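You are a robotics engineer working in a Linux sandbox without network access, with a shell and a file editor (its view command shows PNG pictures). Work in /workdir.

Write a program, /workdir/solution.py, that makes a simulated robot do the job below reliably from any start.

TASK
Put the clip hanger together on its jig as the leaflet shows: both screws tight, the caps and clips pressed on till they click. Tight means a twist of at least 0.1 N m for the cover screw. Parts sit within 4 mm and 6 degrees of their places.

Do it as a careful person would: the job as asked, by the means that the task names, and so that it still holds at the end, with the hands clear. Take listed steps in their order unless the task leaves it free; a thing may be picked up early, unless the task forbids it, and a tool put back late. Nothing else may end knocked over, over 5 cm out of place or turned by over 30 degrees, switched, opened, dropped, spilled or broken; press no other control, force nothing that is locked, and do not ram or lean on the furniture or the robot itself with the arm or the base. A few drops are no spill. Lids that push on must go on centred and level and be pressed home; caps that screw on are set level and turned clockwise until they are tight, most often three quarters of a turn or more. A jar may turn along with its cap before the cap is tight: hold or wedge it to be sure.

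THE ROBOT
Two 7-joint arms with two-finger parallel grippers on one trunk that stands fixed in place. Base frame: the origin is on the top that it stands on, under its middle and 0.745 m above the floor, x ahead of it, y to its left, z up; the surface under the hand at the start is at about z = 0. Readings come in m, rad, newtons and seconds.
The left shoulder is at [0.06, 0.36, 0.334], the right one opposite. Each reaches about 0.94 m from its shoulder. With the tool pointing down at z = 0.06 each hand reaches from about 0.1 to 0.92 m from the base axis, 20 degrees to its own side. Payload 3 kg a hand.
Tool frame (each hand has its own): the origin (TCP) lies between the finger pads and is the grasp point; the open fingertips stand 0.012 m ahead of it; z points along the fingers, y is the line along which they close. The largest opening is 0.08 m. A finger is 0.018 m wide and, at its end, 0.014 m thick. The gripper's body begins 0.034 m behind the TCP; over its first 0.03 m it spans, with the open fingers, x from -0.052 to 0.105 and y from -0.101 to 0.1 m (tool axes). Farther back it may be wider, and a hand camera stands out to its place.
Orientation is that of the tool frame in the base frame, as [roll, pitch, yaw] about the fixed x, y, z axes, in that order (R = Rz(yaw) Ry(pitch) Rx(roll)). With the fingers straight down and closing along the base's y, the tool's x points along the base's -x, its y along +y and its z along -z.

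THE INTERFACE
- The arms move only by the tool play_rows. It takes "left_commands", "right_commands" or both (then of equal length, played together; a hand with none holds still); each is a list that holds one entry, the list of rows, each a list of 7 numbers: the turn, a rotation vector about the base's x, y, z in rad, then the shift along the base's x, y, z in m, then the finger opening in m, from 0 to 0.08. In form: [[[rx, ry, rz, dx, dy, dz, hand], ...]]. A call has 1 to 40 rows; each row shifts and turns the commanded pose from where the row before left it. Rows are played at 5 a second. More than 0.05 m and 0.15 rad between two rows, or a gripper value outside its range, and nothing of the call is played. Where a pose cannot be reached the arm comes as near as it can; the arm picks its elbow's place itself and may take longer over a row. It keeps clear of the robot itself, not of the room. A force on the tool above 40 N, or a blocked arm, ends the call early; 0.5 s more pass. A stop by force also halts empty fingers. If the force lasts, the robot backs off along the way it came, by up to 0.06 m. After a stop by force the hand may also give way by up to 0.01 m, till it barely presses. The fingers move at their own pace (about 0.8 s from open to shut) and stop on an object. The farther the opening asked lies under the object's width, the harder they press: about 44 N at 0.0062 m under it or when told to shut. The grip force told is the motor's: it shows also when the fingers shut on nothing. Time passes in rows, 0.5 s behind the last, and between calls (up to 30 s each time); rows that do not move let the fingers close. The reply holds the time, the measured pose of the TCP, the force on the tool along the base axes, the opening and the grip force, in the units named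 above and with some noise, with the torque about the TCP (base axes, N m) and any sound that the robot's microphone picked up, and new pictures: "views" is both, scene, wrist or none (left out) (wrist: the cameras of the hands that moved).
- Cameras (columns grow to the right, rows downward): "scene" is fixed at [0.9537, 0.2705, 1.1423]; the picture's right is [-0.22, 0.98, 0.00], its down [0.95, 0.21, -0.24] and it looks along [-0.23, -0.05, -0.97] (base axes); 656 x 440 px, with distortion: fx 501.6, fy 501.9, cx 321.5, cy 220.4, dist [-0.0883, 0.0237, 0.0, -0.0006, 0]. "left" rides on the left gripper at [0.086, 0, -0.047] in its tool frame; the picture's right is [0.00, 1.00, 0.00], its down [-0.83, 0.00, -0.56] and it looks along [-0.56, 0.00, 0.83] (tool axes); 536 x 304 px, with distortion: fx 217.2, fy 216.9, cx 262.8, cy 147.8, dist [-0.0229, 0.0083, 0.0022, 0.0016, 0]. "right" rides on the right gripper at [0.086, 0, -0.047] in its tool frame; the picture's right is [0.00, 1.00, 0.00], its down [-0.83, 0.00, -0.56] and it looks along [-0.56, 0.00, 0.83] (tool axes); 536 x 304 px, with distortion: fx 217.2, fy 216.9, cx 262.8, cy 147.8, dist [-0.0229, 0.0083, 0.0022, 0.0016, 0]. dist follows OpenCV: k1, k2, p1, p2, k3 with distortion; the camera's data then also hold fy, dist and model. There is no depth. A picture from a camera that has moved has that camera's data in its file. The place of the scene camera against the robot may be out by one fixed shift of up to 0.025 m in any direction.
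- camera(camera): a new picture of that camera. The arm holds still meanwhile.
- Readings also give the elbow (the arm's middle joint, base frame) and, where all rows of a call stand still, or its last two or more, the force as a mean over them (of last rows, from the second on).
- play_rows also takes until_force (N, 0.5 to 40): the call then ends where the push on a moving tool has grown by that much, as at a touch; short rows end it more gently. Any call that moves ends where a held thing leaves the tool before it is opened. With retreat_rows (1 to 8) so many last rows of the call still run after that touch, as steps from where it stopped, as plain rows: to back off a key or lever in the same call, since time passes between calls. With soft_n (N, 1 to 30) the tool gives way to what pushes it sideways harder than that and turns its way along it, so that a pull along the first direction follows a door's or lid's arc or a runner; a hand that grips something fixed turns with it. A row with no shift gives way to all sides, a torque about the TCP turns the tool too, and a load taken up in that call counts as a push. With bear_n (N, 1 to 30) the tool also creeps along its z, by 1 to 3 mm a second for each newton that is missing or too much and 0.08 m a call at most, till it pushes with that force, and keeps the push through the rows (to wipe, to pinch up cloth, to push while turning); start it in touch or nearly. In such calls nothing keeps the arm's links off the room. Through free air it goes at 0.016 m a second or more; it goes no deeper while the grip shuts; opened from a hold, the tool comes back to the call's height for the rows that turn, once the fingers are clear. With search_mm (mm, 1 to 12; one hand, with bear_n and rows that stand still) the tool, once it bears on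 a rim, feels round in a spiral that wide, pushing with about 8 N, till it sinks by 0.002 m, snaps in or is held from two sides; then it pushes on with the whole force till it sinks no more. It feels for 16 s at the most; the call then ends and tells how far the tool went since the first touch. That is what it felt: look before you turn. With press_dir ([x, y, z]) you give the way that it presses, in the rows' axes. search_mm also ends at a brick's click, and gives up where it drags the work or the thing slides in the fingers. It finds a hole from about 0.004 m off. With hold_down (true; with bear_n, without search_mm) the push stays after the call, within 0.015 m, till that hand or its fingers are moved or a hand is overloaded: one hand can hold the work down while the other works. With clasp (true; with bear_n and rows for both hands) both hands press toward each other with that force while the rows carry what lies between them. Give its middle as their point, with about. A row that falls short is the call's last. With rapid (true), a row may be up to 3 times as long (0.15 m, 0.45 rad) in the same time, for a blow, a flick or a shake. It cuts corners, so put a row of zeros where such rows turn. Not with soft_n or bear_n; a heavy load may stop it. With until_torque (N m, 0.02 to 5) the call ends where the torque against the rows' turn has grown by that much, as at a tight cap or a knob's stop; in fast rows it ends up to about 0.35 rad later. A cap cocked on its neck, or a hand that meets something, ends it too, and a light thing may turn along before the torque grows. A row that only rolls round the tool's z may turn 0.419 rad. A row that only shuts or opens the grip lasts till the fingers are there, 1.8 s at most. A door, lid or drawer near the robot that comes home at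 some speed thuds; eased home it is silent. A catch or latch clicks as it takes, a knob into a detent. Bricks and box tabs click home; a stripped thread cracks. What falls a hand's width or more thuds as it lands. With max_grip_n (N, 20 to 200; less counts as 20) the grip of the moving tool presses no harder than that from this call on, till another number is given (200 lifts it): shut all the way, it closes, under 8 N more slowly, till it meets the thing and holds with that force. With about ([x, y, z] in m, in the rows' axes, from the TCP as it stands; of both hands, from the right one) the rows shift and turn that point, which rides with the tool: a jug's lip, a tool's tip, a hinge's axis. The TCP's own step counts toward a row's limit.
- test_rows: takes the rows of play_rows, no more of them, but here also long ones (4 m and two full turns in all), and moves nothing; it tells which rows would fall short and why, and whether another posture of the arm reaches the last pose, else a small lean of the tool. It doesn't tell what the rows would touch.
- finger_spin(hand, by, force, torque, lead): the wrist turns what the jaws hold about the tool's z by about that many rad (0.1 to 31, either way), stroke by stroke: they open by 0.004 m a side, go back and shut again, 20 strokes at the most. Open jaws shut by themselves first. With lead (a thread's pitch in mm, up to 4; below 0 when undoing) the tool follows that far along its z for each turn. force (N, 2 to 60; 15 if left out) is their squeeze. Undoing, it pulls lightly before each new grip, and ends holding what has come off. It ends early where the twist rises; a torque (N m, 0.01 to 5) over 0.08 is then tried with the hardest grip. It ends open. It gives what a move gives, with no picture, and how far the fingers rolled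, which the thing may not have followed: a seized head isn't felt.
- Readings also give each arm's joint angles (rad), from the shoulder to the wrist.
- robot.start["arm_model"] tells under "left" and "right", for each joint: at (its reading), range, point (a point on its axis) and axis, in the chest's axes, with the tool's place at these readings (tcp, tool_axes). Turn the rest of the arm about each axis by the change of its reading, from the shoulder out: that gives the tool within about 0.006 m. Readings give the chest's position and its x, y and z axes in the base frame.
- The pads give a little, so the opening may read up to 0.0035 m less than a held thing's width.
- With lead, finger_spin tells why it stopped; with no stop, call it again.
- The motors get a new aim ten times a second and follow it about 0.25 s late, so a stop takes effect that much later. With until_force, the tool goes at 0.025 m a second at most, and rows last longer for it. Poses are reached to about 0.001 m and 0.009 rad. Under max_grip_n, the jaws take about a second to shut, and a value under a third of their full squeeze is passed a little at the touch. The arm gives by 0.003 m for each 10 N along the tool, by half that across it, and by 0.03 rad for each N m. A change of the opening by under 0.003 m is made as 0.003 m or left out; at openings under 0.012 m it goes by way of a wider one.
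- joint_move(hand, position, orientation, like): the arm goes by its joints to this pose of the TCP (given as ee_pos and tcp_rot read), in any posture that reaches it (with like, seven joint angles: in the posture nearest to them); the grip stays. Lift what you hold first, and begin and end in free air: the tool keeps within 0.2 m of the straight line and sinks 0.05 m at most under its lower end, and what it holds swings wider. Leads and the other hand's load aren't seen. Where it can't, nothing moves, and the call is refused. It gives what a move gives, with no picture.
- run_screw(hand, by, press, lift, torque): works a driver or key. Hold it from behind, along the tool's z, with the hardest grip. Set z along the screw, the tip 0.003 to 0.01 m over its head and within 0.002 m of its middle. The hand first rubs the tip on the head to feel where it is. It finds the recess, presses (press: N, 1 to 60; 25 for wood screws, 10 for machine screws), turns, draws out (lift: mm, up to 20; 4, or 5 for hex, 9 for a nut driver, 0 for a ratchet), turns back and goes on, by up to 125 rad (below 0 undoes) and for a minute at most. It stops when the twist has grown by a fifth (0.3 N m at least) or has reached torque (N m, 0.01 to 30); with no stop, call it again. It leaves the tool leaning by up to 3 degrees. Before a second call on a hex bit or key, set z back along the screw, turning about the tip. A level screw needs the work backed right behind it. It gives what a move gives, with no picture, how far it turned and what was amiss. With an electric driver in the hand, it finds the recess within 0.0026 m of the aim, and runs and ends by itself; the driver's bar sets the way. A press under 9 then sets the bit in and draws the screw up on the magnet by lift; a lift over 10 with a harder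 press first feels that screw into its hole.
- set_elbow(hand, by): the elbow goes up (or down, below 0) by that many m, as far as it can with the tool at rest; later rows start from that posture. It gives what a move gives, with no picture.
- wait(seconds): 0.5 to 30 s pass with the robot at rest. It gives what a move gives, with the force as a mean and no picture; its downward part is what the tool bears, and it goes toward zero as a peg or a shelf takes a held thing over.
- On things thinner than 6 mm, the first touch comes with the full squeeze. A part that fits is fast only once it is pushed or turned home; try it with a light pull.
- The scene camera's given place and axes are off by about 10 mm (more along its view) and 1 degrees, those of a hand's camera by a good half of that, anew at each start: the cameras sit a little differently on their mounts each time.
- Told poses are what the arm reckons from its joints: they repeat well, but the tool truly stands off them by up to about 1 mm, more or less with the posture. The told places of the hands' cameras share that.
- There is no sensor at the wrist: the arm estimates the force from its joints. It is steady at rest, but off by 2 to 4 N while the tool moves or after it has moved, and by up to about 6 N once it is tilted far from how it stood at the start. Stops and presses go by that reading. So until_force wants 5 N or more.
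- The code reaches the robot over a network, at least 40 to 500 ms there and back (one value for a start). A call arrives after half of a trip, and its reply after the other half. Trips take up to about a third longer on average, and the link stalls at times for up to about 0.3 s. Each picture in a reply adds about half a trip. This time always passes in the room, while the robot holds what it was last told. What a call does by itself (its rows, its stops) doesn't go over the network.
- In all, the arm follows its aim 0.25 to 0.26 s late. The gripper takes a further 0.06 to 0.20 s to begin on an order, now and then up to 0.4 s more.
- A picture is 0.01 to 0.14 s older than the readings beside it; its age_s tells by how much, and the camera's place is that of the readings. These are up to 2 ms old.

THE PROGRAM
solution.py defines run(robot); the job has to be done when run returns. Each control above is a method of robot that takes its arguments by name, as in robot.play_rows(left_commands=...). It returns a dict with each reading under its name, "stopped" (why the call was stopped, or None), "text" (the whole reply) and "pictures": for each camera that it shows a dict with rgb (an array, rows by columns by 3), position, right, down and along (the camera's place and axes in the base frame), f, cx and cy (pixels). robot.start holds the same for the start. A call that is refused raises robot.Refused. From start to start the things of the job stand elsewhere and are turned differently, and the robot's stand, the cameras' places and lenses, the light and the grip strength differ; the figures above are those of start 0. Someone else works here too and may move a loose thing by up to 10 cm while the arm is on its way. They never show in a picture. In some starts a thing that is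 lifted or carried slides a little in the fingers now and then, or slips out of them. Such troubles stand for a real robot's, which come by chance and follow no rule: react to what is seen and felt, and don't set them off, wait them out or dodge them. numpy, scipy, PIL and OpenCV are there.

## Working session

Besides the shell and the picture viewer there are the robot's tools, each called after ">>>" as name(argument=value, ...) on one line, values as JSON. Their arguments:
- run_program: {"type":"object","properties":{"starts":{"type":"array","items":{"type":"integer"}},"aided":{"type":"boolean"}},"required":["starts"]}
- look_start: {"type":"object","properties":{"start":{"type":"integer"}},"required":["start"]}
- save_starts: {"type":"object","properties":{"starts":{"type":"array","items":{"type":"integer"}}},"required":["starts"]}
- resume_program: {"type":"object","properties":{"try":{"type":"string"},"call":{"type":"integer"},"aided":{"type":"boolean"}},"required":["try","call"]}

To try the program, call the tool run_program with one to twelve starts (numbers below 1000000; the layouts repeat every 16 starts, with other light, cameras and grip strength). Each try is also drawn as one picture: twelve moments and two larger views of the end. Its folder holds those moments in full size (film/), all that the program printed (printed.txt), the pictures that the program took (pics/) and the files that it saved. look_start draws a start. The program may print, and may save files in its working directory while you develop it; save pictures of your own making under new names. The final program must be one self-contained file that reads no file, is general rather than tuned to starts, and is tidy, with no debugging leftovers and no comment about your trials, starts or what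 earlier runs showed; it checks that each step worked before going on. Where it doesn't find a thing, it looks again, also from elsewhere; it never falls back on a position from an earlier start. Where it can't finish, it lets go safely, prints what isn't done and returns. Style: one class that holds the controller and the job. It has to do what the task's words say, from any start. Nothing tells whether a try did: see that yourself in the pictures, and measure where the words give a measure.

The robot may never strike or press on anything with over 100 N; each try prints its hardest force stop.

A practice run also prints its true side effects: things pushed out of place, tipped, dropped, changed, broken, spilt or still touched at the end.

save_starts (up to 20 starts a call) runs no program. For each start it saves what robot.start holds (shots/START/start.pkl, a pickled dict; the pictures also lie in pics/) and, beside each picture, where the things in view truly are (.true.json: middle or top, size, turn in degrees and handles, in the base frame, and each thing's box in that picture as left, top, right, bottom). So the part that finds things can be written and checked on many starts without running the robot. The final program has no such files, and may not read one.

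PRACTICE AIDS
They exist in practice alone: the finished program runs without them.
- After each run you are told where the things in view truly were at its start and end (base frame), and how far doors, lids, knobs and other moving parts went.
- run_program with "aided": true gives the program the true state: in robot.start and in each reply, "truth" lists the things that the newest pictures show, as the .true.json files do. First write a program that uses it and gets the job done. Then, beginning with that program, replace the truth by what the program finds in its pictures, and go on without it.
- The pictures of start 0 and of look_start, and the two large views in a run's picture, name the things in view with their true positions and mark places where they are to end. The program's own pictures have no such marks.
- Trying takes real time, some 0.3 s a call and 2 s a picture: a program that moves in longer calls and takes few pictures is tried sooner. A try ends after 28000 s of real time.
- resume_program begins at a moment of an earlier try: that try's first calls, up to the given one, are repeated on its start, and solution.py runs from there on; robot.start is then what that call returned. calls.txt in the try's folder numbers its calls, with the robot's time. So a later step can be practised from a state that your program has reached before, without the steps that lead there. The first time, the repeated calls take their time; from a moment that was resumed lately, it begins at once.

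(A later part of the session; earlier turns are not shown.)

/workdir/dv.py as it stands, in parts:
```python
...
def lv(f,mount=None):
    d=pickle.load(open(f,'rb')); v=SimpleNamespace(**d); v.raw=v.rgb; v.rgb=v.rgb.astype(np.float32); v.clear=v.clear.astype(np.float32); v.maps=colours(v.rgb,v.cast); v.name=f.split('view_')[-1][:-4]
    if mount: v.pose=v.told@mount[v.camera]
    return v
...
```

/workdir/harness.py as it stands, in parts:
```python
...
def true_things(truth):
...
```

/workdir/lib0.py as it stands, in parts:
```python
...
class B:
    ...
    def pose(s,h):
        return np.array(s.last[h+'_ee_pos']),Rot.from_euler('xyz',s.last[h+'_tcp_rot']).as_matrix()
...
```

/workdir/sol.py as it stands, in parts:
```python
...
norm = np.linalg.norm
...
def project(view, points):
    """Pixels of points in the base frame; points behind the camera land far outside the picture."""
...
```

```bash
cd /workdir && cat src/g_survey.py src/h_pick.py
```

```text
    # ------------------------------------------------------------ finding things

    def park(self, hand):
        if norm(gap(self.aim[hand], PARKS[hand])[:3]) > 30:
            self.travel(hand, PARKS[hand])

    def look(self, hand, point, distance, yaw, pitch=20.0):
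        """A list with the hand's view of the point; it is empty if the point can't be looked at."""
        self.park(HANDS[1 - HANDS.index(hand)])
        if not self.held[hand]:
            self.opening[hand] = WIDE
        pose = self.viewpoint(hand, point, distance, yaw, pitch)
        if pose is None:
            return []
        self.travel(hand, pose)
        return [self.snap(hand)]

    def look_on_jig(self, hand, x, y, distance, yaw=0.0, pitch=20.0, z=PLATE_TOP):
        return self.look(hand, apply(self.jig.pose, (x, y, z)), distance, yaw_of(self.jig.pose) - 90 + yaw, pitch)

    @staticmethod
    def spot_jig(view, rough, turns=(0,)):
        """The jig's pose in a view, after its score; an uncalibrated camera may put it above or under the table."""
        yaws = [yaw_of(rough) + turn + change for turn in turns for change in range(-4, 5, 2)]
        return best_of([spot_colour([view], "jig", rough[:2, 3], 40, z, 2.0, yaws) for z in range(-36, 37, 6)])

    def find_jig(self):
        """Finds the jig by its green plate, and which way it faces by its blocks; returns the views taken."""
        _, plate = best_of([spot_colour([self.view(camera, picture)], "plate", (550, 0), 600, 0, 3.0)
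                            for camera, picture in self.reply["pictures"].items()])
        for x, y in [plate[:2, 3]] + [(x, y) for y in (100, 400, -150) for x in (650, 400)]:
            for view in self.look("left", (x, y, 0), 370, 0, 25):
                _, plate = spot_colour([view], "plate", (x, y), 300, 0, 3.0)
                score, pose = self.spot_jig(view, plate, (0, 180))
                if score > 0.4:
                    self.jig = self.thing("jig", frame(*pose[:2, 3], 0, yaw_of(pose)))
                    self.things.append(self.jig)
                    return [view]
        raise RuntimeError("the jig was not found")

    def note_tall_things(self, views):
        """Notes where the leaflet and the screwdriver stand, so that the hands can go low."""
        self.things = [thing for thing in self.things if thing.kind not in ("leaflet", "screwdriver")]
        for view in views:
            view.pose = view.told @ self.mount[view.camera]
        score, pose = find_leaflet([masked(view, [self.jig], 15) for view in views], self.jig.pose)
        if score > 0.1:
            self.things.append(self.thing("leaflet", pose))
        score, pose = best_of([spot([view], "screwdriver", view.pose[:2, 3], 450, 0) for view in views])
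        if score > 0.33:
            self.things.append(self.thing("screwdriver", pose))
        self.ceiling = 0.0

    def calibrate(self, hand):
        """Measures how the hand's camera sits on its mount, from pictures of the jig."""
        if hand == "left":
            plan = [(0, 0, 230, 0, 30), (110, -20, 150, 0, 20), (-110, -20, 150, 0, 20), (-60, 0, 170, -80, 30),
                    (0, 0, 170, -170, 5), (60, 0, 170, 80, 0), (0, 0, 120, -10, 0)]
        else:
            plan = [(-70, 0, 230, 0, 10), (-130, -20, 150, 0, 10), (20, 0, 150, 0, 10), (-70, 0, 170, -60, 0),
                    (-70, 0, 170, 100, 25), (-70, 0, 170, 190, 25), (-50, 0, 130, 40, 0)]
        for turn in (0, 20, -20):
            views = [view for x, y, distance, yaw, pitch in plan
                     for view in self.look_on_jig(hand, x, y, distance, yaw + turn, pitch)]
            guesses = [self.spot_jig(view, self.jig.pose)[1] for view in views]
            mount, pose, error = calibrate(views, guesses, self.jig.pose)
            if error < 0.6:
                self.mount[hand] = mount
                return pose
        raise RuntimeError(f"the {hand} camera could not be calibrated")

    def prepare(self):
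        """Finds the jig, calibrates the cameras and finds all that lies round the jig."""
        views = self.find_jig()
        for hand, side in zip(HANDS, (1, -1)):
            views += self.look_on_jig(hand, side * 420, 100, 370, 0, 25)
            views += self.look_on_jig(hand, side * 120, 250, 350, 180, 10, z=80)
        self.note_tall_things(views)
        self.calibrate("right")
        self.jig.pose = self.calibrate("left")
        self.note_tall_things(views)
        self.survey()

    def hide_others(self, view, kind, thing=None, work=True):
        """The view without the known things that could be taken for a part of this kind, the work included or not."""
        grounds = [] if "wood" in MODELS[kind].colours else ["board"]
        others = [other for other in self.things if other is not thing and other.kind not in grounds + ["jig"]
                  and (work or not other.fitted or other.kind == kind)]
        if kind in ("board", "left arm", "right arm"):
            return masked(masked(view, others, 2), [SimpleNamespace(pose=self.jig.pose, model=MODELS["blocks"])], 2)
        if kind in ("screw", "clip"):
            return masked(masked(view, others, 6), [SimpleNamespace(pose=self.jig.pose, model=MODELS["blocks"])], 3)
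        return masked(view, others, 2)

    def floors(self, kind, pose):
        """The heights on which a part may lie there: those of the table, the board, the jig's plate or the work."""
        points = apply(pose, MODELS[kind].skin)
        heights = self.height_at(self.heights([thing for thing in self.things if thing.kind in ("jig", "board")]), points)
        floors = {0.0 if height < 4 else 8.0 if height < 10 or 16.9 < height < 19 else PLATE_TOP for height in heights}
        floors |= set(self.height_at(self.heights([thing for thing in self.things if thing.fitted]), points).round()) - {0}
        return sorted(floors | {18.0} if 8 in floors and kind in ("cover", "yoke") else floors)

    def seek(self, views, kind, centre, reach, thing=None):
        """The rough pose of the thing, or of another part of its kind than those known, or None."""
        views = [self.hide_others(view, kind, thing) for view in views]
        if not views:
            return None
        score, pose = spot(views, kind, centre, reach, 0 if thing is None else min(thing.pose[2, 3], 18))
        if kind != "board":
            middle = apply(pose, MODELS[kind].middle)
            score, pose = best_of([spot(views, kind, middle, 15, floor) for floor in self.floors(kind, pose)])
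        return pose if score > SURE.get(kind, 0.52) else None

    def note_board(self, views):
        pose = self.seek(views, "board", self.jig.pose[:2, 3], 620)
        if pose is not None:
            views = [view for view in views if norm(view.pose[:2, 3] - pose[:2, 3]) < 260]
            poses = [pose @ spin(z=turn + change) for turn in (0, 180) for change in (-1.5, 0, 1.5)]
            _, pose = search(views, MODELS["board"], poses, 6, 1.0)
            self.things.append(self.thing("board", refine(views, "board", pose, LEVEL)[0]))

    def note_parts(self, views):
        for index, kind in enumerate(PARTS):
            if sum(thing.kind == kind for thing in self.things) > PARTS[:index].count(kind):
                continue
            pose = self.seek(views, kind, self.jig.pose[:2, 3], 620)
            if pose is not None:
                self.things.append(self.thing(kind, pose))
        plates = sorted((thing for thing in self.things if thing.kind in ("cover", "yoke") and not thing.fitted),
                        key=lambda thing: darkness(views, thing.pose))
        if len(plates) == 2:
            for thing, kind in zip(plates, ("yoke", "cover")):
                thing.kind, thing.model = kind, MODELS[kind]

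    def survey(self):
        """Looks the table over, from other sides if need be, till every loose part is found."""
        for shifted, yaw in ((0, 0), (70, 50), (-70, -50)):
            views = [view for hand, side in zip(HANDS, (1, -1))
                     for x, y in ((140, -140), (140, 70), (140, 280), (430, 280), (430, 70), (430, -140))
                     for view in self.look_on_jig(hand, side * x + shifted, y + shifted / 2, 270, yaw, z=0)]
            self.things = [thing for thing in self.things if thing.fitted or thing.kind not in PARTS + ["board"]]
            self.note_board(views)
            self.note_parts(views)
            if sum(thing.kind in PARTS for thing in self.things) == len(PARTS):
                return

    # ------------------------------------------------------------ taking and carrying

    def holds(self, thing):
        """The ways to hold a thing, cheapest first: the hand's pose in its frame, with an opening and a cost."""
        holds = []
        for grip in thing.model.grips:
            penalty = 1.5 * sum(np.allclose(grip.pose, missed) for missed in thing.misses)
            for lean in grip.leans:
                for rise in (0, grip.slack / 2, grip.slack):
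                    corner = 4 * np.sin(np.radians(abs(lean)))
                    pose = grip.pose @ shift(z=rise + corner) @ spin(y=lean) @ shift(-5 * np.sign(lean), 0, TIP)
                    holds += [SimpleNamespace(grip=grip, pose=pose, width=grip.width, opening=min(grip.width + spare, WIDE),
                                              play=grip.play, suits=grip.cost < 1 and not lean,
                                              cost=grip.cost + abs(lean) / 10 + rise / 5 + 8 / spare + penalty)
                              for spare in (14, 7)]
        return sorted(holds, key=lambda hold: hold.cost)

    def has_room(self, pose, hold, relief):
        fingers = np.vstack([self.fingers(hold.opening), self.fingers(hold.width)])
        return self.depth(relief[2], apply(pose, fingers)) < 0 and self.depth(relief[7], apply(pose, BODY)) < -4

    def can_reach(self, hand, pose, relief):
        return self.is_clear(hand, pose, relief) and self.posture(hand, shift(z=45) @ pose) is not None

    def best_seat(self, hand, hold, seats, relief):
        """Of the seats on which the hand can fit a part that it holds so, the easiest for its wrist; or None."""
        seats = sorted(seats, key=lambda seat: abs(self.twist(hand, seat @ hold.pose) - self.bearing(hand, seat)))
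        return next((seat for seat in seats if hold.suits and self.distance(hand, seat @ hold.pose) < 770
                     and self.can_reach(hand, seat @ hold.pose, relief)), None)

    def plan(self, thing, seats, hands=HANDS, direct=False, relief=None):
        """The best way to take the thing, or None; seat is set if the hand can go on to fit it there."""
        relief = relief or self.relief(thing)
        best = None
        for hold in self.holds(thing):
            pose = thing.pose @ hold.pose
            if best and hold.cost >= best.cost or direct and not hold.suits or not self.has_room(pose, hold, relief):
                continue
            for hand in hands:
                if self.can_reach(hand, pose, relief):
                    seat = self.best_seat(hand, hold, seats, relief)
                    cost = hold.cost + 4 * (seat is None) + self.distance(hand, pose) / 1000
                    if (not best or cost < best.cost) and not (direct and seat is None):
                        best = SimpleNamespace(hand=hand, hold=hold, seat=seat, cost=cost)
        return best

    def measure(self, thing, pose, views):
        """A loose part's exact pose from a rough one, after the share of its edges that agree with it."""
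        kind = thing.kind
        views = [self.hide_others(view, kind, thing, False) for view in views]
        if kind == "screw":
            return best_of([refine_screw(views, apply(pose, thing.model.middle), floor) for floor in self.floors(kind, pose)])
        pose, share = refine(views, kind, pose, LEVEL if kind == "cap" else FREE)
        floor = min(self.floors(kind, pose), key=lambda floor: abs(floor - pose[2, 3]))
        if kind != "hook" and tilt_of(pose) < (25 if kind == "bar" else 8) and abs(pose[2, 3] - floor) < 6:
            flat, flat_share = refine(views, kind, frame(*pose[:2, 3], floor, yaw_of(pose)), LEVEL)
            if flat_share > share - 0.1:
                return flat_share, flat
        return share, pose

    def inspect(self, hand, thing):
        """Looks closely at a loose part and notes how it lies; returns the views, none if it isn't there."""
        kind, middle = thing.kind, apply(thing.pose, thing.model.middle)
        yaw, pitch = self.bearing(hand, thing.pose), 20
        if kind in ACROSS:
            yaw, pitch = yaw + wrap(2 * (yaw_of(thing.pose) + ACROSS[kind] - yaw)) / 2, 0 if kind == "clip" else 20
        views = self.look(hand, middle, NEAR.get(kind, 130), yaw, pitch)
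        poses = [pose for pose in (self.seek(views, kind, middle, 60, thing), thing.pose) if pose is not None]
        share, pose = best_of([self.measure(thing, pose, views) for pose in poses]) if views else (0, None)
        if share < 0.55:
            return []
        thing.pose = pose
        if kind == "clip" and jaw_sign(views[0], pose) < 0:
            thing.pose = pose @ frame(0, -20, 0, 180)
        return views

    def find_again(self, hand, thing):
        """Seeks a part that is not where it was: first round that place, then on the whole table."""
        middle = apply(thing.pose, thing.model.middle)
        for turn in (0, 70):
            views = self.look(hand, middle, 280, self.bearing(hand, thing.pose) + turn)
            pose = self.seek(views, thing.kind, middle, 200, thing)
            if pose is not None:
                thing.pose = pose
                return
        self.survey()

    def set_fingers(self, hand, opening):
        self.play(hand, [self.aim[hand]], opening)

    def ease(self, hand):
        """Takes the pressure off after a touch."""
        self.move(hand, shift(z=max(self.force(hand)[2], 0) / STIFFNESS) @ self.aim[hand])

    def pick(self, hand, thing, hold, views):
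        """Grips the thing, if a last look finds it unmoved; returns whether it is in the hand."""
        self.travel(hand, shift(z=45) @ thing.pose @ hold.pose, hold.opening)
        view = self.snap(hand)
        share, pose = self.measure(thing, thing.pose, [view])
        if share < 0.35 or norm((apply(pose, thing.model.middle) - apply(thing.pose, thing.model.middle))[:2]) > 6:
            return False
        _, thing.pose = self.measure(thing, pose, views + [view])
        goal = thing.pose @ hold.pose
        self.move(hand, shift(z=30) @ goal)
        if self.move(hand, goal, 4, until_force=8):
            self.ease(hand)
        x, _, z = (inv(goal) @ self.hand(hand))[:3, 3]
        if z < 2.5:
            self.set_fingers(hand, 0)
            if -hold.play - 2 < self.width(hand) - hold.width < hold.play and self.width(hand) > 1.5:
                self.held[hand] = SimpleNamespace(thing=thing, width=self.width(hand),
                                                  pose=shift(-x, 0, -z) @ inv(hold.pose))
                return True
            self.set_fingers(hand, hold.opening)
        self.move(hand, shift(z=30) @ goal)
        return False

    def let_go(self, hand, spare=8.0):
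        """Opens the fingers and lifts the hand off."""
        held, self.held[hand] = self.held[hand], None
        held.thing.pose = self.hand(hand) @ held.pose
        self.set_fingers(hand, max(held.width + spare, 14))
        self.move(hand, shift(z=30) @ self.aim[hand], 10)

    def is_holding(self, hand):
        """Whether the part is still in the hand; if not, it is noted as lying below."""
        held = self.held[hand]
        if held and abs(self.width(hand) - held.width) > min(2.5, held.width / 2):
            self.let_go(hand)
            held.thing.pose = frame(*held.thing.pose[:2, 3], 0, yaw_of(held.thing.pose))
        return self.held[hand] is not None

    def carry(self, hand, goal):
        """Takes the held part to the hand's goal; returns whether it arrived."""
        for _ in range(3):
            stopped = self.travel(hand, goal)
            if not self.is_holding(hand) or not stopped:
                break
        return self.held[hand] is not None and not stopped

    def free_places(self, thing, relief):
        """Poses on and round the jig in which the thing would lie flat and clear, the handiest first."""
        now, rest = thing.pose, LYING if thing.kind == "screw" else shift(*-thing.model.middle[:2])
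        spots = np.array([(x, y, 0) for x in range(-400, 401, 20) for y in range(-130, 211, 20)], float)
        places = []
        for yaw in range(0, 360, 30):
            points = spots[:, None] + apply(spin(z=yaw) @ rest, thing.model.skin)
            inside = np.all(np.abs(points[..., :2] - (0, 40)) < (430, 190), axis=(1, 2))
            low = self.height_at(relief[0], apply(self.jig.pose, points)).min(1)
            high = self.height_at(relief[12], apply(self.jig.pose, points)).max(1)
            for (x, y, _), floor in zip(spots[inside & (low == high)], low[inside & (low == high)]):
                pose = self.jig.pose @ frame(x, y, floor, yaw) @ rest
                if floor in (0, PLATE_TOP):
                    turn = abs(wrap(yaw_of(pose) - yaw_of(now)))
                    places.append((norm(pose[:2, 3] - now[:2, 3]) / 100 + turn / 90 + (floor == 0), pose))
        return [pose for _, pose in sorted(places, key=lambda place: place[0])]

    def put_down(self, hand, pose):
        goal = pose @ inv(self.held[hand].pose)
        if self.carry(hand, shift(z=14) @ goal):
            if self.move(hand, shift(z=-4) @ goal, 2, until_force=6):
                self.ease(hand)
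            self.let_go(hand)

    def ferry(self, hand, seats):
        """Lays the held part where a hand can take it in a way that suits its seat."""
        held, relief = self.held[hand], self.relief()
        fitters = [other for other in HANDS if self.distance(other, seats[0]) < 760]
        for pose in self.free_places(held.thing, relief):
            near = [other for other in fitters if self.distance(other, pose) < 730]
            if near and self.can_reach(hand, pose @ inv(held.pose), relief):
                if self.plan(self.thing(held.thing.kind, pose), seats, near, True, relief):
                    return self.put_down(hand, pose)
        self.put_down(hand, held.thing.pose)

    def take(self, kind, seats):
        """Gets a loose part of this kind into a hand that can fit it; returns that hand and its seat."""
        for _ in range(12):
            loose = [thing for thing in self.things if thing.kind == kind and not thing.fitted]
            if not loose:
                self.survey()
                continue
            plans = [(self.plan(thing, seats), thing) for thing in loose]
            plan, thing = min(plans, key=lambda pair: pair[0].cost if pair[0] else np.inf)
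            hand = plan.hand if plan else self.nearest(thing.pose)
            views = self.inspect(hand, thing)
            if not views:
                self.find_again(hand, thing)
                continue
            plan = self.plan(thing, seats, [hand])
            if not plan:
                continue
            if not self.pick(hand, thing, plan.hold, views):
                thing.misses.append(plan.hold.grip.pose)
            elif plan.seat is None:
                self.ferry(hand, seats)
            else:
                return hand, plan.seat
        raise RuntimeError(f"the {kind} could not be taken")
```

```bash
cd /workdir && cat src/i_fit.py src/j_job.py; cat x_dev.py harness.py dv.py an.py
```

```text
    # ------------------------------------------------------------ fitting parts

    def work(self):
        return [self.jig] + [thing for thing in self.things if thing.fitted]

    def part(self, kind):
        return next(thing for thing in self.work() if thing.kind == kind)

    def layer(self, view, thing, heights):
        """What fit needs to find those edges of a thing that nothing hides."""
        edges = carried(thing.pose, thing.model.edges)
        rays = unit(view.pose[:3, 3] - edges[:, :3])
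        starts = edges[:, :3] + edges[:, 3:6] * 0.7 + (0, 0, 1.5)
        points = starts[:, None] + rays[:, None] * np.arange(0, 70, 1.5)[:, None]
        free = np.all(self.height_at(heights, points) < points[..., 2], axis=1)
        return view, view.rgb @ TINTS.get(thing.kind, RED), thing.model.edges[free]

    def locate(self, view, things):
        """The move that takes these things from where they are noted to where the view shows them."""
        heights = self.heights(self.lying())
        layers = [(view, image, carried(inv(self.jig.pose) @ thing.pose, edges)) for thing in things
                  if thing.model.edges is not None for _, image, edges in [self.layer(view, thing, heights)] if len(edges)]
        pose, share = fit(layers, self.jig.pose, (2, 2, 1, 0.3, 0.3, 0.5), (4, 2.5, 1.5))
        return pose @ inv(self.jig.pose)

    def measure_held(self, hand, view):
        """Notes how the part lies in the hand, in which it may have slid."""
        held = self.held[hand]
        layers = [(view, image, carried(held.pose, edges))
                  for _, image, edges in layers_of(view, held.thing.kind, view.hand @ held.pose)]
        trials = [(0.55, view.hand)]
        for slides in ([(0, 0, 0)], SLIDES):
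            for x, z, pitch in slides:
                for reaches in ((4, 2, 1.5), (9, 5, 2.5, 1.5)):
                    pose, share = fit(layers, view.hand @ shift(x, 0, z) @ spin(y=pitch), HELD, reaches)
                    slide = norm(gap(np.eye(4), inv(view.hand) @ pose) / HELD)
                    trials.append((share - 0.02 * slide if slide < 8 else 0, pose))
            share, pose = best_of(trials)
            if share > 0.65:
                break
        held.pose = inv(view.hand) @ pose @ held.pose
        held.thing.pose = view.hand @ held.pose

    def aim_at(self, hand, seat):
        """The hand's pose that puts its part on the seat, by a picture that shows both."""
        view = self.snap(hand)
        if self.held[hand].thing.model.edges is not None:
            self.measure_held(hand, view)
        seen = self.locate(masked(view, [self.held[hand].thing], 2), self.work()) @ seat
        return frame(*seen[:2, 3], seat[2, 3], yaw_of(seen)) @ inv(self.held[hand].pose)

    def settle(self, hand, goal):
        """Comes down to the goal, always from the same side because the joints stick, and makes good what is amiss."""
        out = unit(np.r_[goal[:2, 3] - self.shoulder(hand)[:2], 0])
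        aside = np.r_[-3 * out[1], 3 * out[0], 10, 1.5 * out[:2], 2]
        target = goal
        for _ in range(2):
            self.play(hand, self.line(hand, self.aim[hand], nudge(target, aside))
                      + [nudge(target, share * aside) for share in (1, 0.6, 0.3, 0.1, 0, 0)])
            error = gap(self.hand(hand), goal)
            if norm(error[:2]) < 0.45 and norm(error[3:5]) < 0.4 and abs(error[5]) < 0.25:
                break
            target = nudge(self.aim[hand], error)

    def lower(self, hand, goal, beyond, force=7.0):
        """Goes straight down till it touches; returns how far the hand then is above the goal."""
        drop = self.hand(hand)[2, 3] - goal[2, 3] + beyond
        touched = self.move(hand, shift(z=-drop) @ self.aim[hand], 1.2, until_force=force)
        height = self.hand(hand)[2, 3] - goal[2, 3]
        if touched:
            self.ease(hand)
        return height

    def feel(self, hand, goal, reach=3.0, force=10.0):
        """Feels round for the way down; returns how far the hand then is above the goal."""
        self.play(hand, [self.aim[hand]] * 2, bear_n=force, search_mm=reach, press_dir=[0, 0, -1])
        self.aim[hand] = self.hand(hand)
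        return self.hand(hand)[2, 3] - goal[2, 3]

    def insert(self, hand, seat, depth):
        """Lowers the held part onto its seat, whose guides it meets that far above; returns whether it is there."""
        for _ in range(3):
            if not self.carry(hand, shift(z=depth + 25) @ seat @ inv(self.held[hand].pose)):
                return False
            goal = self.aim_at(hand, seat)
            self.move(hand, shift(z=depth + 6) @ goal)
            goal = self.aim_at(hand, seat)
            self.settle(hand, shift(z=depth + 3) @ goal)
            height = self.lower(hand, goal, 4)
            for _ in range(2):
                if height > 2:
                    height = self.feel(hand, goal)
            held = self.held[hand]
            if height < max(depth / 3, 2.5) and drift(apply(held.pose, held.thing.model.skin), self.hand(hand), goal) < 6:
                return True
            self.move(hand, shift(z=depth + 6) @ goal, 5)
        return False

    def press(self, hand, slant):
        """Pushes down ever harder, and toward the hook by the share slant of that, till it clicks."""
        rest, start, total = self.force(hand) * (1, 1, 0), self.hand(hand), np.zeros(3)
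        for _ in range(24):
            force = self.force(hand) - rest
            step = np.r_[(force[:2] + slant * max(force[2], 0) * self.jig.pose[:2, 1]) / 8, -1.2]
            if self.clicked or norm(self.force(hand)) > 37:
                break
            if self.play(hand, [shift(*step) @ self.aim[hand]] * 2):
                return self.ease(hand)
            total += step
        self.move(hand, shift(*-total) @ shift(z=gap(start, self.hand(hand))[2]) @ self.aim[hand], 3)
        self.aim[hand] = self.hand(hand)

    def review(self, hand, point):
        """Looks at this point of the work and notes where its parts lie now; returns the view."""
        x, y, z = apply(inv(self.jig.pose), point)
        view, = self.look_on_jig(hand, x / 2, y / 2, 170, z=z)
        view.pose = inv(self.locate(view, [self.jig])) @ view.pose
        heights = self.heights(self.lying())
        for thing in self.work()[1:]:
            if thing.model.edges is not None:
                layer = self.layer(view, thing, heights)
                if len(layer[2]) > 12:
                    thing.pose, _ = fit([layer], thing.pose, LEVEL, (4, 2.5, 1.5))
        return view

    def check(self, hand, thing, seat):
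        """Looks whether the part lies on its seat."""
        thing.pose, thing.fitted = seat, True
        view = self.review(hand, apply(seat, thing.model.middle))
        pose, share = fit([self.layer(view, thing, self.heights(self.lying()))], thing.pose, LEVEL, (4, 2.5, 1.5))
        thing.fitted = share > (0.4 if thing.kind == "bar" else 0.55) and drift(thing.model.skin, pose, seat) < 4.5
        return thing.fitted

    def touch(self, hand, point, opening):
        """Lowers the fingertips onto what stands up to 10 mm above the point; returns how high that is."""
        goal = frame(*point, self.bearing(hand, shift(*point))) @ shift(z=TIP)
        self.travel(hand, shift(z=22) @ goal, opening)
        self.settle(hand, shift(z=13) @ goal)
        return self.lower(hand, goal, 3, 6)

    def straddle(self, hand, depth):
        """Takes the closed fingers from the top of a screw's head to its two sides."""
        top = self.aim[hand]
        self.move(hand, shift(z=3) @ top)
        self.set_fingers(hand, 20)
        self.move(hand, shift(z=-depth) @ top, 2)

    def lift_off(self, hand):
        self.set_fingers(hand, 20)
        self.move(hand, shift(z=12) @ self.aim[hand], 6)

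    def run_down(self, hand, thing, seat):
        """Turns the screw that is set in its hole till its head is on the cover; returns whether it is."""
        self.let_go(hand, 6)
        point = (*seat[:2, 3], self.part("cover").pose[2, 3] + 5)
        thing.pose, thing.fitted = seat, True
        cover = self.touch(hand, point, 22)
        self.lift_off(hand)
        head, limit = self.touch(hand, point, 0) - cover, 10.4
        while cover < 2.5 and 4.5 < head < limit:
            self.straddle(hand, 3.2)
            self.call("finger_spin", hand=hand, by=min(2 * np.pi * (head - 3.5), 19), force=20, torque=0.08, lead=1)
            self.aim[hand] = self.hand(hand)
            self.lift_off(hand)
            self.unwind(hand)
            head, limit = self.touch(hand, point, 0) - cover, head - 0.4
        self.move(hand, shift(z=12) @ self.aim[hand], 6)
        thing.fitted = cover < 2.5 and 3 < head < 5
        thing.pose = shift(*point) @ (shift(z=-11) if thing.fitted else LYING)
        return thing.fitted

    def tighten(self, hand, screw):
        """Turns a screw that is run down till the twist has risen and the pads slip at their hardest grip."""
        self.touch(hand, apply(screw.pose, (0, 0, 11)), 0)
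        self.straddle(hand, 2.6)
        start, risen = self.aim[hand], False
        for stroke in range(6):
            self.move(hand, start @ spin(z=50), opening=20)
            self.set_fingers(hand, 0)
            if abs(self.width(hand) - 10) > 2.5:
                break
            risen |= bool(self.move(hand, start @ spin(z=-50), until_torque=0.13))
            self.move(hand, start @ spin(z=-60), until_torque=0.35)
            self.set_fingers(hand, 20)
            if risen and stroke >= 2:
                self.lift_off(hand)
                return
        self.lift_off(hand)
        raise RuntimeError("a screw did not get tight")

    def leave(self, hand, thing, seat):
        """Lets go of a part that only has to lie on its seat; returns whether it does."""
        self.let_go(hand, 6)
        return self.check(hand, thing, seat)

    def snap_on(self, hand, thing, seat):
        """Presses the held part on, with the fingertips if the grip won't do; returns whether it clicked home."""
        top, slant = ((0, 1, 14), 0.3) if thing.kind == "clip" else ((0, 0, 15.5), 0)
        self.press(hand, slant)
        self.let_go(hand, 6)
        if not self.clicked and self.check(hand, thing, seat):
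            self.touch(hand, apply(seat, top), 0)
            self.press(hand, slant / 2)
            self.move(hand, shift(z=20) @ self.aim[hand], 6)
        thing.fitted = self.clicked and self.check(hand, thing, shift(z=-2) @ seat)
        return thing.fitted

    # ------------------------------------------------------------ the job

    def studs(self):
        """Where the studs of the hanger's arms stand, by the side that they are on."""
        return {side: apply(self.part(kind).pose, (side * STUD[0], STUD[1], 14))
                for side, kind in ((1, "right arm"), (-1, "left arm"))}

    def place_of(self, kind, side):
        """The pose in which a part comes to rest on the work, before it is screwed or pressed home."""
        if kind == "yoke":
            return self.jig.pose @ shift(z=PLATE_TOP)
        if kind == "cap":
            return shift(*self.studs()[side][:2], 44)
        if kind == "clip":
            return level(self.part("bar").pose) @ shift(side * 85, -27, 2)
        if kind == "bar":
            right, left = self.studs().values()
            return frame(*(right + left) / 2, np.degrees(np.arctan2(*(right - left)[1::-1])))
        yoke, facing = self.part("yoke").pose, yaw_of(self.jig.pose)
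        middle = frame(*yoke[:2, 3], 0, facing + wrap(2 * (yaw_of(yoke) - facing)) / 2)
        return middle @ {"cover": shift(z=30), "screw": shift(side * 24, 0, 31.2)}.get(kind, shift(z=16))

    def fit_part(self, kind, side, depth):
        """Takes a part, fits it and makes sure that it sits; if not, takes it again."""
        finish = {"screw": self.run_down, "cap": self.snap_on, "clip": self.snap_on}.get(kind, self.leave)
        for _ in range(5):
            place = self.place_of(kind, side)
            seats = [place @ spin(z=yaw) for yaw in range(0, 360, max(MODELS[kind].turn, 30))]
            hand, seat = self.take(kind, seats)
            thing, self.clicked = self.held[hand].thing, False
            if self.insert(hand, seat, depth):
                if finish(hand, thing, seat):
                    return
            elif self.held[hand]:
                self.ferry(hand, seats)
        raise RuntimeError(f"the {kind} could not be fitted")

    def tighten_screws(self):
        for screw in self.work():
            if screw.kind == "screw":
                self.tighten(self.nearest(screw.pose), screw)
        self.review(self.nearest(self.jig.pose), apply(self.jig.pose, (0, -60, 30)))

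    def withdraw(self):
        """Lays down whatever is still held and takes both hands away from the work."""
        for hand in HANDS:
            if self.held[hand]:
                self.ferry(hand, [self.jig.pose])
            if self.held[hand]:
                self.lower(hand, shift(z=-self.hand(hand)[2, 3]) @ self.hand(hand), 0)
                self.let_go(hand)
            self.park(hand)

    def assemble(self):
        to_do = list(STEPS)
        try:
            self.prepare()
            while to_do:
                name, part = to_do[0]
                if part:
                    self.fit_part(*part)
                else:
                    self.tighten_screws()
                to_do.pop(0)
        except (RuntimeError, self.robot.Refused) as error:
            print(f"Stopped: {error}. Not done: {', '.join(name for name, _ in to_do)}.")
        else:
            print("The clip hanger is put together.")
        self.withdraw()


def run(robot):
    Assembler(robot).assemble()
import time as _time
def has(a,k,n=1): return sum(t.kind==k and t.fitted for t in a.things)>=n
for _x in('touch','run_down','snap_on','survey','ferry','tighten'): trace(_x)
_fp=Assembler.fit_part; _ts=Assembler.tighten_screws; _pr=Assembler.prepare; _times=[]
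def _done(self,name):
    self.done=getattr(self,'done',[])+[name]; save(self,name); _times.append('%s %d/%d'%(name,_calls[0],self.reply['time_s']))
def _fit_part(self,kind,side,depth):
    name=kind.replace(' ','')+{0:'',1:'1',-1:'2'}[side*(' ' not in kind)]
    if name not in self.done: L('STEP',name); _fp(self,kind,side,depth); _done(self,name)
def _tighten(self):
    if 'tight' not in self.done: L('STEP tight'); _ts(self); _done(self,'tight')
def _prepare(self):
    if 'prep' not in getattr(self,'done',[]): _pr(self); _done(self,'prep')
Assembler.fit_part=_fit_part; Assembler.tighten_screws=_tighten; Assembler.prepare=_prepare
def _guard(name):
    f=getattr(Assembler,name)
    def w(self,*x,**k):
        if _calls[0]>LIMIT and not getattr(self,'over',0): self.over=1; raise RuntimeError('call limit')
        return f(self,*x,**k)
    setattr(Assembler,name,w)
LIMIT=1100; _guard('inspect'); _guard('survey')
def run(robot):
    a=restore(robot) if _STATE else Assembler(robot); t0=_time.time()
    try: a.assemble()
    except Exception as e: L(_tb.format_exc()); print(_tb.format_exc()[-400:])
    L('END',' '.join(_times)); print(_times[-1:],_calls[0],'calls %.0fs real'%(_time.time()-t0))
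import pickle as _pk, base64 as _b64, zlib as _zl, sys as _sys, traceback as _tb
_n=[0]; _tag=['']; _calls=[0]; _seen={}
_view=Assembler.view
def _who():
    f=_sys._getframe(2)
    while f and f.f_code.co_name in('snap','play','move','look','look_on_jig','<listcomp>','_logged','w'): f=f.f_back
    return f.f_code.co_name.replace('_','')
def _logged(self,camera,picture):
    v=_view(self,camera,picture); _n[0]+=1
    d=dict(vars(v)); d['rgb']=picture['rgb']; d['maps']=None; d['clear']=d['clear'].astype(np.uint8); d['truth']=self.reply.get('truth'); d['time']=self.reply.get('time_s'); d['call']=_calls[0]
    d['things']=[(t.kind,t.pose.copy(),t.fitted) for t in self.things]; d['held']={h:(x.thing.kind,x.pose.copy()) for h,x in self.held.items() if x}
    _pk.dump(d,open(f'view_{_n[0]:03d}_{_who()}{_tag[0]}.pkl','wb')); v.number=_n[0]
    return v
Assembler.view=_logged
_call=Assembler.call
_log=open('log.txt','w') if 'DV' not in globals() else None
def L(*a): print(*a,file=_log,flush=True)
def _counted(self,control,**k):
    r=_call(self,control,**k); _calls[0]+=1
    h=k.get('hand') or ('left' if 'left_commands' in k else 'right')
    o=' '.join(f'{x[:7]}={S(y)}' for x,y in k.items() if 'commands' not in x and x!='hand')
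    odd={x:y for x,y in r.items() if not x.startswith(('left_','right_','chest','stopped in')) and 'joints allow' not in x and x not in('text','pictures','truth','time_s','stopped','stops so far') and not x.startswith('hardest')}
    L('   #%d %.0fs %s %s %s'%(_calls[0],r['time_s'],_who(),h[0],'' if control=='play_rows' else control),o or '',P(self.hand(h)),'w%.1f'%self.width(h),'F',np.round(r[h+'_contact_force'],0),'q%.1f/%d'%(r[h+'_joint angles'][2],1000*r[h+'_elbow'][2]),(r['stopped'] or '').replace('the force on the tool changed by as much as was asked','TOUCH').replace('it sank and bears again, or is held from two sides','SANK').split('; the commanded')[0].replace('stopped in ',''),odd or '')
    return r
Assembler.call=_counted
np.set_printoptions(suppress=True)
def P(T): return 'None' if T is None else '(%.1f %.1f %.1f y%.1f t%.1f)'%(*T[:3,3],yaw_of(T),tilt_of(T))
_KIND={'pinned yoke':('yoke',(0,0,11.5)),'brass hook':('hook',(0,43.5,7)),'left hanger arm':('left arm',(-96.5,-28.5,16.5)),'right hanger arm':('right arm',(96.5,-28.5,16.5)),
 'yoke cover':('cover',(0,0,2.5)),'cranked trouser bar':('bar',(0,-12.5,7.5)),'cover screw':('screw',(0,0,7.5)),'domed cap':('cap',(0,0,8)),'trouser clip':('clip',(0,-10,7)),
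 'fittings board':('board',(0,0,9)),'leaflet':('leaflet',(0,96,132.5)),'stubby screwdriver':('screwdriver',None)}
def true_things(truth):
    if isinstance(truth,dict): truth=truth['things']
    out=[]
    for t in truth or []:
        if t['name'] not in _KIND: continue
        k,c=_KIND[t['name']]; p=1000*np.array(t['centre'])
        T=frame(p[0],p[1],0) if c is None else frame(*p,t['yaw'])@shift(*-np.array(c))
        out.append((k,T,p,t))
    return out
def ERR(a,kind,pose):
    c=apply(pose,_KIND2[kind]); o=[x for x in true_things(a.reply.get('truth')) if x[0]==kind]
    if not o: return ''
    k,T,p,t=min(o,key=lambda x:norm(x[2]-c)); turn=MODELS[kind].turn
    return 'err %s yaw %.1f tilt %s'%((c-p).round(1),(yaw_of(pose)-t['yaw']+turn/2)%turn-turn/2,t['tilt'])
_KIND2={k:c or (0,0,52) for k,c in _KIND.values()}
def save(a,name):
    d={k:v for k,v in vars(a).items() if k not in('robot','reply')}; ms=[t.model for t in a.things]
    for t in a.things: t.model=None
    _pk.dump((_calls[0],_n[0],d),open(f'state_{name}.pkl','wb')); L('STATE',name,_calls[0])
    for t,m in zip(a.things,ms): t.model=m
def restore(robot):
    a=Assembler.__new__(Assembler); _calls[0],_n[0],d=_pk.loads(_zl.decompress(_b64.b64decode(_STATE))); vars(a).update(d); a.robot=robot; a.reply=robot.start
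    for t in a.things: t.model=MODELS[t.kind]; t.misses=getattr(t,'misses',[])
    return a
def trace(name,show=None,owner=None):
    f=getattr(Assembler,name)
    def w(self,*x,**k):
        r=f(self,*x,**k); L(name,*(S(y) for y in x),'->',S(r),show(self,r,*x) if show else ''); return r
    setattr(Assembler,name,w)
def S(y):
    if isinstance(y,np.ndarray): return P(y) if y.shape==(4,4) else str(y.round(1)) if y.size<8 else 'arr'
    if isinstance(y,(list,tuple)): return '['+' '.join(S(z) for z in y[:6])+']'
    if isinstance(y,SimpleNamespace): return y.kind+P(y.pose) if hasattr(y,'kind') else 'v%s'%y.number if hasattr(y,'number') else '{'+' '.join(k+'='+S(v) for k,v in vars(y).items() if k not in('grip','play','suits','width'))+'}'
    return '%.2f'%y if isinstance(y,(float,np.floating)) else str(y)
def TX(r): return ' | '.join(l for l in r['text'].split('\n') if not l.startswith(('right_','chest','left_joint','left_elbow','left_ee','left_tcp','truth')))
def TR(a,name):
    t=a.reply.get('truth') or []
    if isinstance(t,dict): t=t['things']
    return [x for x in t if x['name']==name]
_s=spot
def spot(views,kind,*x):
    r=_s(views,kind,*x); L('  spot',kind,'%.2f'%r[0],P(r[1])); return r
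_f=fit
def fit(layers,pose,spread,reaches):
    r=_f(layers,pose,spread,reaches)
    if reaches[-1]==1.5: L('  fit',_who(),[len(l[2]) for l in layers],'%.2f'%r[1],gap(np.eye(4),inv(pose)@r[0]).round(2))
    return r
trace('measure',lambda a,r,t,p,v:ERR(a,t.kind,r[1]))
for _x in('inspect','pick','find_again','put_down','lower','feel','aim_at','insert','take','seek'): trace(_x)
trace('check',lambda a,r,h,t,s:t.kind+str(gap(np.eye(4),inv(s)@t.pose).round(1)))
import pickle,glob,sys,time,os
exec(open('/workdir/sol.py').read())
exec('import pickle as _pk\ndef P'+open('/workdir/harness.py').read().split('def P',1)[1].split('_s=spot')[0])
def rundir(r):
    r=str(r)
    if '_' in r: a,b=r.split('_'); return glob.glob(f'/workdir/runs/{int(a):03d}_start{b}')[0]
    return sorted(glob.glob(f'/workdir/runs/{int(r):03d}_*'))[0]
def lv(f,mount=None):
    d=pickle.load(open(f,'rb')); v=SimpleNamespace(**d); v.raw=v.rgb; v.rgb=v.rgb.astype(np.float32); v.clear=v.clear.astype(np.float32); v.maps=colours(v.rgb,v.cast); v.name=f.split('view_')[-1][:-4]
    if mount: v.pose=v.told@mount[v.camera]
    return v
def views(r,pat='*',cal=True):
    d=rundir(r); m=pickle.load(open(d+'/cal.pkl','rb'))[1] if cal and os.path.exists(d+'/cal.pkl') else None
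    return [lv(f,m) for f in sorted(glob.glob(f'{d}/view_{pat}.pkl'))]
def seen(r): return pickle.load(open(rundir(r)+'/seen.pkl','rb'))
def jigof(r): return pickle.load(open(rundir(r)+'/cal.pkl','rb'))[0]
TH=Assembler.thing
def state(r,name):
    a=Assembler.__new__(Assembler); vars(a).update(pickle.load(open(rundir(r)+f'/state_{name}.pkl','rb'))[2])
    for t in a.things: t.model=MODELS[t.kind]; t.misses=[]
    return a
SURVEYS=['8_16','8_18','9_19','9_23','9_25','9_27','9_29']
def label(im,t): 
    im=np.ascontiguousarray(np.clip(im,0,255).astype(np.uint8)); cv2.putText(im,str(t),(3,14),0,0.45,(255,0,255),1); return im
def draw(v,kind,T,sc=1,col=(255,0,255),im=None,edges=None):
    if im is None: im=cv2.resize(v.raw,None,fx=sc,fy=sc,interpolation=cv2.INTER_CUBIC)
    for p in project(v,apply(T,((MODELS[kind].edges if MODELS[kind].edges is not None else silhouette(v,MODELS[kind],T)) if edges is None else edges)[:,:3])): cv2.circle(im,tuple(np.int32(np.clip(((p+.5)*sc-.5)*8,-1e6,1e6))),4,col,-1,cv2.LINE_AA,3)
    return im
def crop(v,im,point,w,h,sc=1):
    c=(project(v,np.array(point,float)[None])[0]+.5)*sc
    return cv2.warpAffine(im,np.float32([[1,0,round(w/2-c[0])],[0,1,round(h/2-c[1])]]),(w,h))
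def sheet(f,ims,cols,sc=1):
    ims=[cv2.resize(np.clip(i,0,255).astype(np.uint8),None,fx=sc,fy=sc,interpolation=cv2.INTER_CUBIC if sc>=1 else cv2.INTER_AREA) for i in ims]
    h=max(i.shape[0] for i in ims);w=max(i.shape[1] for i in ims);W=np.zeros((-(-len(ims)//cols)*h,cols*w,3),np.uint8)
    for k,i in enumerate(ims): W[k//cols*h:k//cols*h+i.shape[0],k%cols*w:k%cols*w+i.shape[1]]=i
    cv2.imwrite(f,W[:,:,::-1])
if __name__=='__main__' and sys.argv[0].endswith('dv.py'):
    r=sys.argv[1]; cols=int(sys.argv[2]); sc=float(sys.argv[3])
    vs=[v for q in r.split(',') for p in sys.argv[4:] for v in views(q,p)]
    sheet('/workdir/v/a.png',[label(v.raw.copy(),v.name) for v in vs],cols,sc)
def rebuild(r,v,st='prep'):
    a=state(r,st); a.things=[TH(k,T) for k,T,f in v.things]
    for t,(k,T,f) in zip(a.things,v.things): t.fitted=f
    a.jig=[t for t in a.things if t.kind=='jig'][0]; a.held=dict.fromkeys(HANDS); a.reply={'truth':v.truth}
    for h,(k,T) in v.held.items(): a.held[h]=SimpleNamespace(thing=min((t for t in a.things if t.kind==k and not t.fitted),key=lambda t:norm(t.pose[:3,3]-v.hand[:3,3])),pose=T,width=v.width)
    return a
def at(r,call): return [v for v in (lv(f) for f in sorted(glob.glob(rundir(r)+'/view_*.pkl')) if pickle.load(open(f,'rb'))['call']==call)][0]
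def L(*a): pass
import sys,re,glob
for d in sorted(glob.glob('/workdir/runs/%03d_*'%int(sys.argv[1]))):
    if len(sys.argv)>2 and d.split('start')[1] not in sys.argv[2:]: continue
    o=[]; n=0; low=999
    for l in open(d+'/log.txt'):
        m=re.match(r'\s+#(\d+) \d+s (\w+)',l)
        if m:
            n=int(m[1]); w=m[2]
            for p,t in(('left the tool','SLIP'),('leant','LEANT'),('blocked','BLOCKED'),('force on the tool (was|rose|exceeded|went)|over 40|above 40','FORCE'),('stretched','STRETCH'),('joint . at its end','JOINT'),('meet the','MEET'),('thud','THUD'),('crack','CRACK')):
                if re.search(p,l) and w!='raiseelbow': o.append('%s@%d'%(t,n))
            if 'snap' in l and 'heard' in l: o.append('snap%s'%re.search(r'F \[.*?(\S+)\]',l)[1])
            continue
        if l.startswith('STEP'): o.append('|'+l.split()[1][:5].replace('screw','s')+l.strip()[-1]*l.strip()[-1].isdigit()+'@%d'%n)
        elif l.startswith('inspect') and '-> []' in l: o.append('unseen@%d'%n)
        elif re.match('(pick|insert|check|run_down|snap_on) ',l) and '-> False' in l: o.append('no%s@%d'%(l.split()[0],n))
        elif l.startswith('find_again'): o.append('again')
        elif l.startswith('survey') and o: o.append('survey')
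        elif l.startswith('ferry'): o.append('f')
        elif l.startswith('feel'): o.append('~%.0f'%float(l.split('-> ')[1].split()[0]))
        elif l.startswith('lower') and l.split(' -> ')[0].split()[-1]=='4': 
            h=float(l.split('-> ')[1].split()[0]); o.append('v%.0f'%h) if abs(h)>1.5 else 0
    s=' '.join(o)
    print(d.split('start')[1],n,s[:int(__import__('os').environ.get('W',520))])
```

```bash
cd /workdir && W=1500 python3 an.py 34; cat lg.sh ls.sh build.py
```

```text
216 566 |yoke@97 f |hook@133 f |right@181 |lefta@203 f |cover@242 SLIP@252 noinsert@254 f |s1@292 unseen@296 again f unseen@322 again f unseen@350 again f unseen@378 again f |s2@464 f |tight@542 SLIP@554 SLIP@559
217 171 |yoke@97 |hook@121
218 699 |yoke@99 f |hook@145 f |right@180 f |lefta@214 f |cover@254 |s1@280 nopick@287 f |s2@364 f |tight@437 |bar@490 v8 ~-1 |cap11@524 snap22. |cap22@556 snap18. |clip11@586 v-4 snap20. |clip22@660 snap18.
219 853 |yoke@97 f |hook@133 SLIP@143 f f |right@177 v12 ~0 |lefta@203 f SLIP@231 noinsert@233 f |cover@273 v2 |s1@295 f f v4 ~0 |s2@391 f f nopick@442 unseen@450 again f unseen@469 again f LEANT@496 BLOCKED@496 LEANT@497 |tight@547 SLIP@567 |bar@599 nopick@609 f SLIP@638 noinsert@640 SLIP@655 v6 ~2 ~2 noinsert@662 v-2 |cap11@684 v4 snap2. ~-2 |cap22@709 v5 ~-1 snap20. |clip11@749 snap15. |clip22@785 unseen@788 again f v2 snap23.
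220 730 |yoke@98 f |hook@136 f |right@186 v13 ~0 |lefta@210 v15 ~1 |cover@243 |s1@266 f |s2@352 f nopick@381 f |tight@455 |bar@507 f |cap11@561 snap24. |cap22@597 v6 snap2. ~-1 |clip11@628 f snap16. |clip22@676 f v2 snap24.
221 699 |yoke@99 f |hook@137 f |right@172 f |lefta@207 |cover@238 |s1@263 f f |s2@346 f |tight@416 |bar@469 SLIP@479 noinsert@481 SLIP@491 noinsert@493 |cap11@525 snap15. |cap22@563 nopick@578 LEANT@586 v5 ~-1 snap24. |clip11@620 v10 ~2 snap22. |clip22@666 snap20.
222 1047 |yoke@103 |hook@133 f |right@169 |lefta@195 |cover@227 |s1@249 f nopick@270 f f f f f |s2@390 f f unseen@425 again f |tight@507 |bar@558 |cap11@591 snap25. |cap22@631 snap24. |clip11@660 v-4 nocheck@712 nosnap_on@712 v8 snap2. ~6 ~5 v5 ~5 ~5 v5 ~5 ~5 noinsert@752 f v7 ~7 ~7 v7 ~6 ~7 v6 ~6 ~6 noinsert@807 f unseen@816 survey again v7 ~6 ~6 v7 ~7 ~7 v6 ~6 ~5 noinsert@986 f v7 ~7 ~6 v6 ~6 ~6 v7 ~6 ~7 noinsert@1037 f
223 464 |yoke@98 f |hook@139 f |right@188 f SLIP@213 noinsert@215 f v13 ~0 |lefta@255 f |cover@293 |s1@317 f v4 ~-1 |s2@390 unseen@392 again unseen@396 again unseen@400 again unseen@404 again unseen@408 again unseen@412 again unseen@416 again unseen@420 again f f unseen@456 again unseen@460 again
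224 694 |yoke@102 f v3 ~0 |hook@140 f |right@174 |lefta@198 |cover@220 |s1@245 unseen@249 again unseen@253 again unseen@257 again unseen@261 again unseen@265 again nopick@271 unseen@273 again unseen@277 again f f v-2 |s2@364 f |tight@436 |bar@489 |cap11@521 v5 ~-1 snap21. |cap22@559 v3 ~-0 snap14. |clip11@593 f snap10. |clip22@641 f snap21.
225 370 |yoke@94 f |hook@132 f |right@182 |lefta@207 |cover@238 |s1@260 f v-2 |s2@343
#!/bin/bash
# lg.sh RUN_START [from-pattern] [n] [exclude] [width]   (exclude 'q' = only traces, no calls)
d=$(ls -d /workdir/runs/$(printf %03d ${1%_*})_start${1#*_})
x="${4:-spot|  fit|raiseelbow|travel|settle|ease |setfing}"
[ "$x" = q ] && x='^  '
sed -n "/${2:-.}/,\$p" $d/log.txt | grep -vE "$x" | sed -E 's/ +/ /g; s/row [0-9]+ \((left|right) hand\): //; s/views=wrist //; s/until_//g; s/\.00//g; s/, approached as far as the arm can//; s/.(stops so far|hardest press)[^}]*//' | cut -c1-${5:-170} | head -${3:-60}
#!/bin/bash
# ls.sh RUN_START from to : one short token per call
d=$(ls -d /workdir/runs/$(printf %03d ${1%_*})_start${1#*_})
python3 - $d/log.txt $2 $3 <<'P'
import sys,re
o=[];last=None
for l in open(sys.argv[1]):
    l=re.sub(r"'stops so far[^}]*|\{'the (left|right) tool went.*",'',l).replace('{}','')
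    m=re.match(r'\s+#(\d+) \d+s (\w+) (\w) .*?\((\S+) (\S+) (\S+) y(\S+) t(\S+)\) w(\S+) F \[.*?\](?: q\S+)?(.*)',l)
    if not m or not int(sys.argv[2])<=int(m[1])<=int(sys.argv[3]): continue
    if m[2] in('travel','raiseelbow','settle','ease','setfingers','aimat','liftoff','straddle','park') and not re.search('blocked|left the|above',m[10]): continue
    k=m[2]+m[3]; t='%d,%d,%.1f/%d/%d'%tuple(float(m[i]) for i in range(4,9))+('!'+re.sub(r'row \d+ \(\w+ hand\): ','',m[10]).strip()[:22] if m[10].strip() else '')
    if k==last:
        if m[2] in('survey','press','tighten','calibrate'): continue
        o.append(t)
    else: o.append('| #%s %s %s'%(m[1],k,t))
    last=k
print(' '.join(o))
P
import sys,glob,pickle,zlib,base64
src=''.join(open(f).read() for f in sorted(glob.glob('/workdir/src/*.py')))
open('/workdir/sol.py','w').write(src)
args=sys.argv[1:]; state='None'
if '-r' in args:
    i=args.index('-r'); a,b=args[i+1].split('_'); d=glob.glob(f'/workdir/runs/{int(a):03d}_start{b}')[0]; raw=open(f'{d}/state_{args[i+2]}.pkl','rb').read()
    print('resume',d.split('/')[-1],'call',pickle.loads(raw)[0]); state=repr(base64.b64encode(zlib.compress(raw)).decode()); args=args[:i]
if args:
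    src+='\n\n_STATE='+state+'\n'+open('/workdir/harness.py').read()+'\n\n'+''.join(open(f).read()+'\n' for f in args)
open('/workdir/solution.py','w').write(src)
compile(src,'solution.py','exec')
```

```bash
cd /workdir && cat > t16.py <<'E'
from dv import *
# collect all screw inspect / pick views in runs 33, 34 with truth
import re
out=[]
for r in (33,34):
  for d in sorted(glob.glob('/workdir/runs/%03d_*'%r)):
    s=d.split('start')[1]
    for f in sorted(glob.glob(d+'/view_*.pkl')):
        if not f.endswith(('inspect.pkl','pick.pkl','findagain.pkl')): continue
        v=lv(f)
        if not v.truth: continue
        for k,T,p,t in true_things(v.truth):
            if k!='screw': continue
            dist=norm(p-v.pose[:3,3]); px=project(v,p[None])[0]
            if dist<170 and 100<px[0]<436 and 30<px[1]<280 and t['tilt']>20 if 'tilt' in t else False:
                out.append((f'{r}_{s}',v.name,round(dist),p.round(1),t['yaw'],t['tilt']))
for o in out[:400]: print(*o)
pickle.dump(out,open('screwviews.pkl','wb'))
E
python3 t16.py | awk '{print}' | head -30; python3 t16.py | wc -l
```

```text
33_209 035_inspect 116 [ 803. -189.   12.] -21.0 74
33_209 036_pick 165 [ 803. -189.   12.] -21.0 74
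33_211 066_inspect 104 [ 771. -353.    4.] 156.0 74
33_211 067_pick 135 [ 771. -353.    4.] 156.0 74
33_211 068_inspect 95 [ 593. -110.    4.] 159.0 74
33_211 069_pick 148 [ 593. -110.    4.] 159.0 74
33_211 070_inspect 97 [ 593. -110.    4.] 159.0 74
33_211 071_pick 127 [ 593. -110.    4.] 159.0 74
33_211 072_inspect 97 [ 595. -110.    4.] 166.0 74
33_211 073_pick 149 [ 595. -110.    4.] 166.0 74
33_211 076_inspect 109 [827.  -8.   4.] -30.0 74
33_211 077_pick 151 [827.  -8.   4.] -30.0 74
33_211 078_inspect 98 [677.  -8.  16.] 76.0 74
33_211 079_pick 128 [677.  -8.  16.] 76.0 74
33_211 080_inspect 97 [675. -10.  16.] 74.0 74
33_211 081_pick 128 [675. -10.  16.] 74.0 74
33_211 082_inspect 97 [675. -10.  16.] 76.0 74
33_211 083_pick 149 [675. -10.  16.] 76.0 74
33_211 084_inspect 97 [675. -10.  16.] 76.0 74
33_211 085_pick 150 [675. -10.  16.] 76.0 74
33_211 086_inspect 97 [675. -10.  16.] 76.0 74
33_211 087_pick 150 [675. -10.  16.] 76.0 74
33_211 088_inspect 98 [675. -10.  16.] 76.0 74
33_211 089_pick 150 [675. -10.  16.] 76.0 74
33_211 090_inspect 99 [675. -10.  16.] 76.0 74
33_211 091_pick 148 [675. -10.  16.] 76.0 74
33_212 044_inspect 121 [582. -60.   4.] -54.0 74
33_212 045_pick 119 [582. -60.   4.] -54.0 74
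33_212 066_inspect 130 [583. -60.   4.] -14.0 74
33_212 067_pick 151 [583. -60.   4.] -14.0 74
259
```

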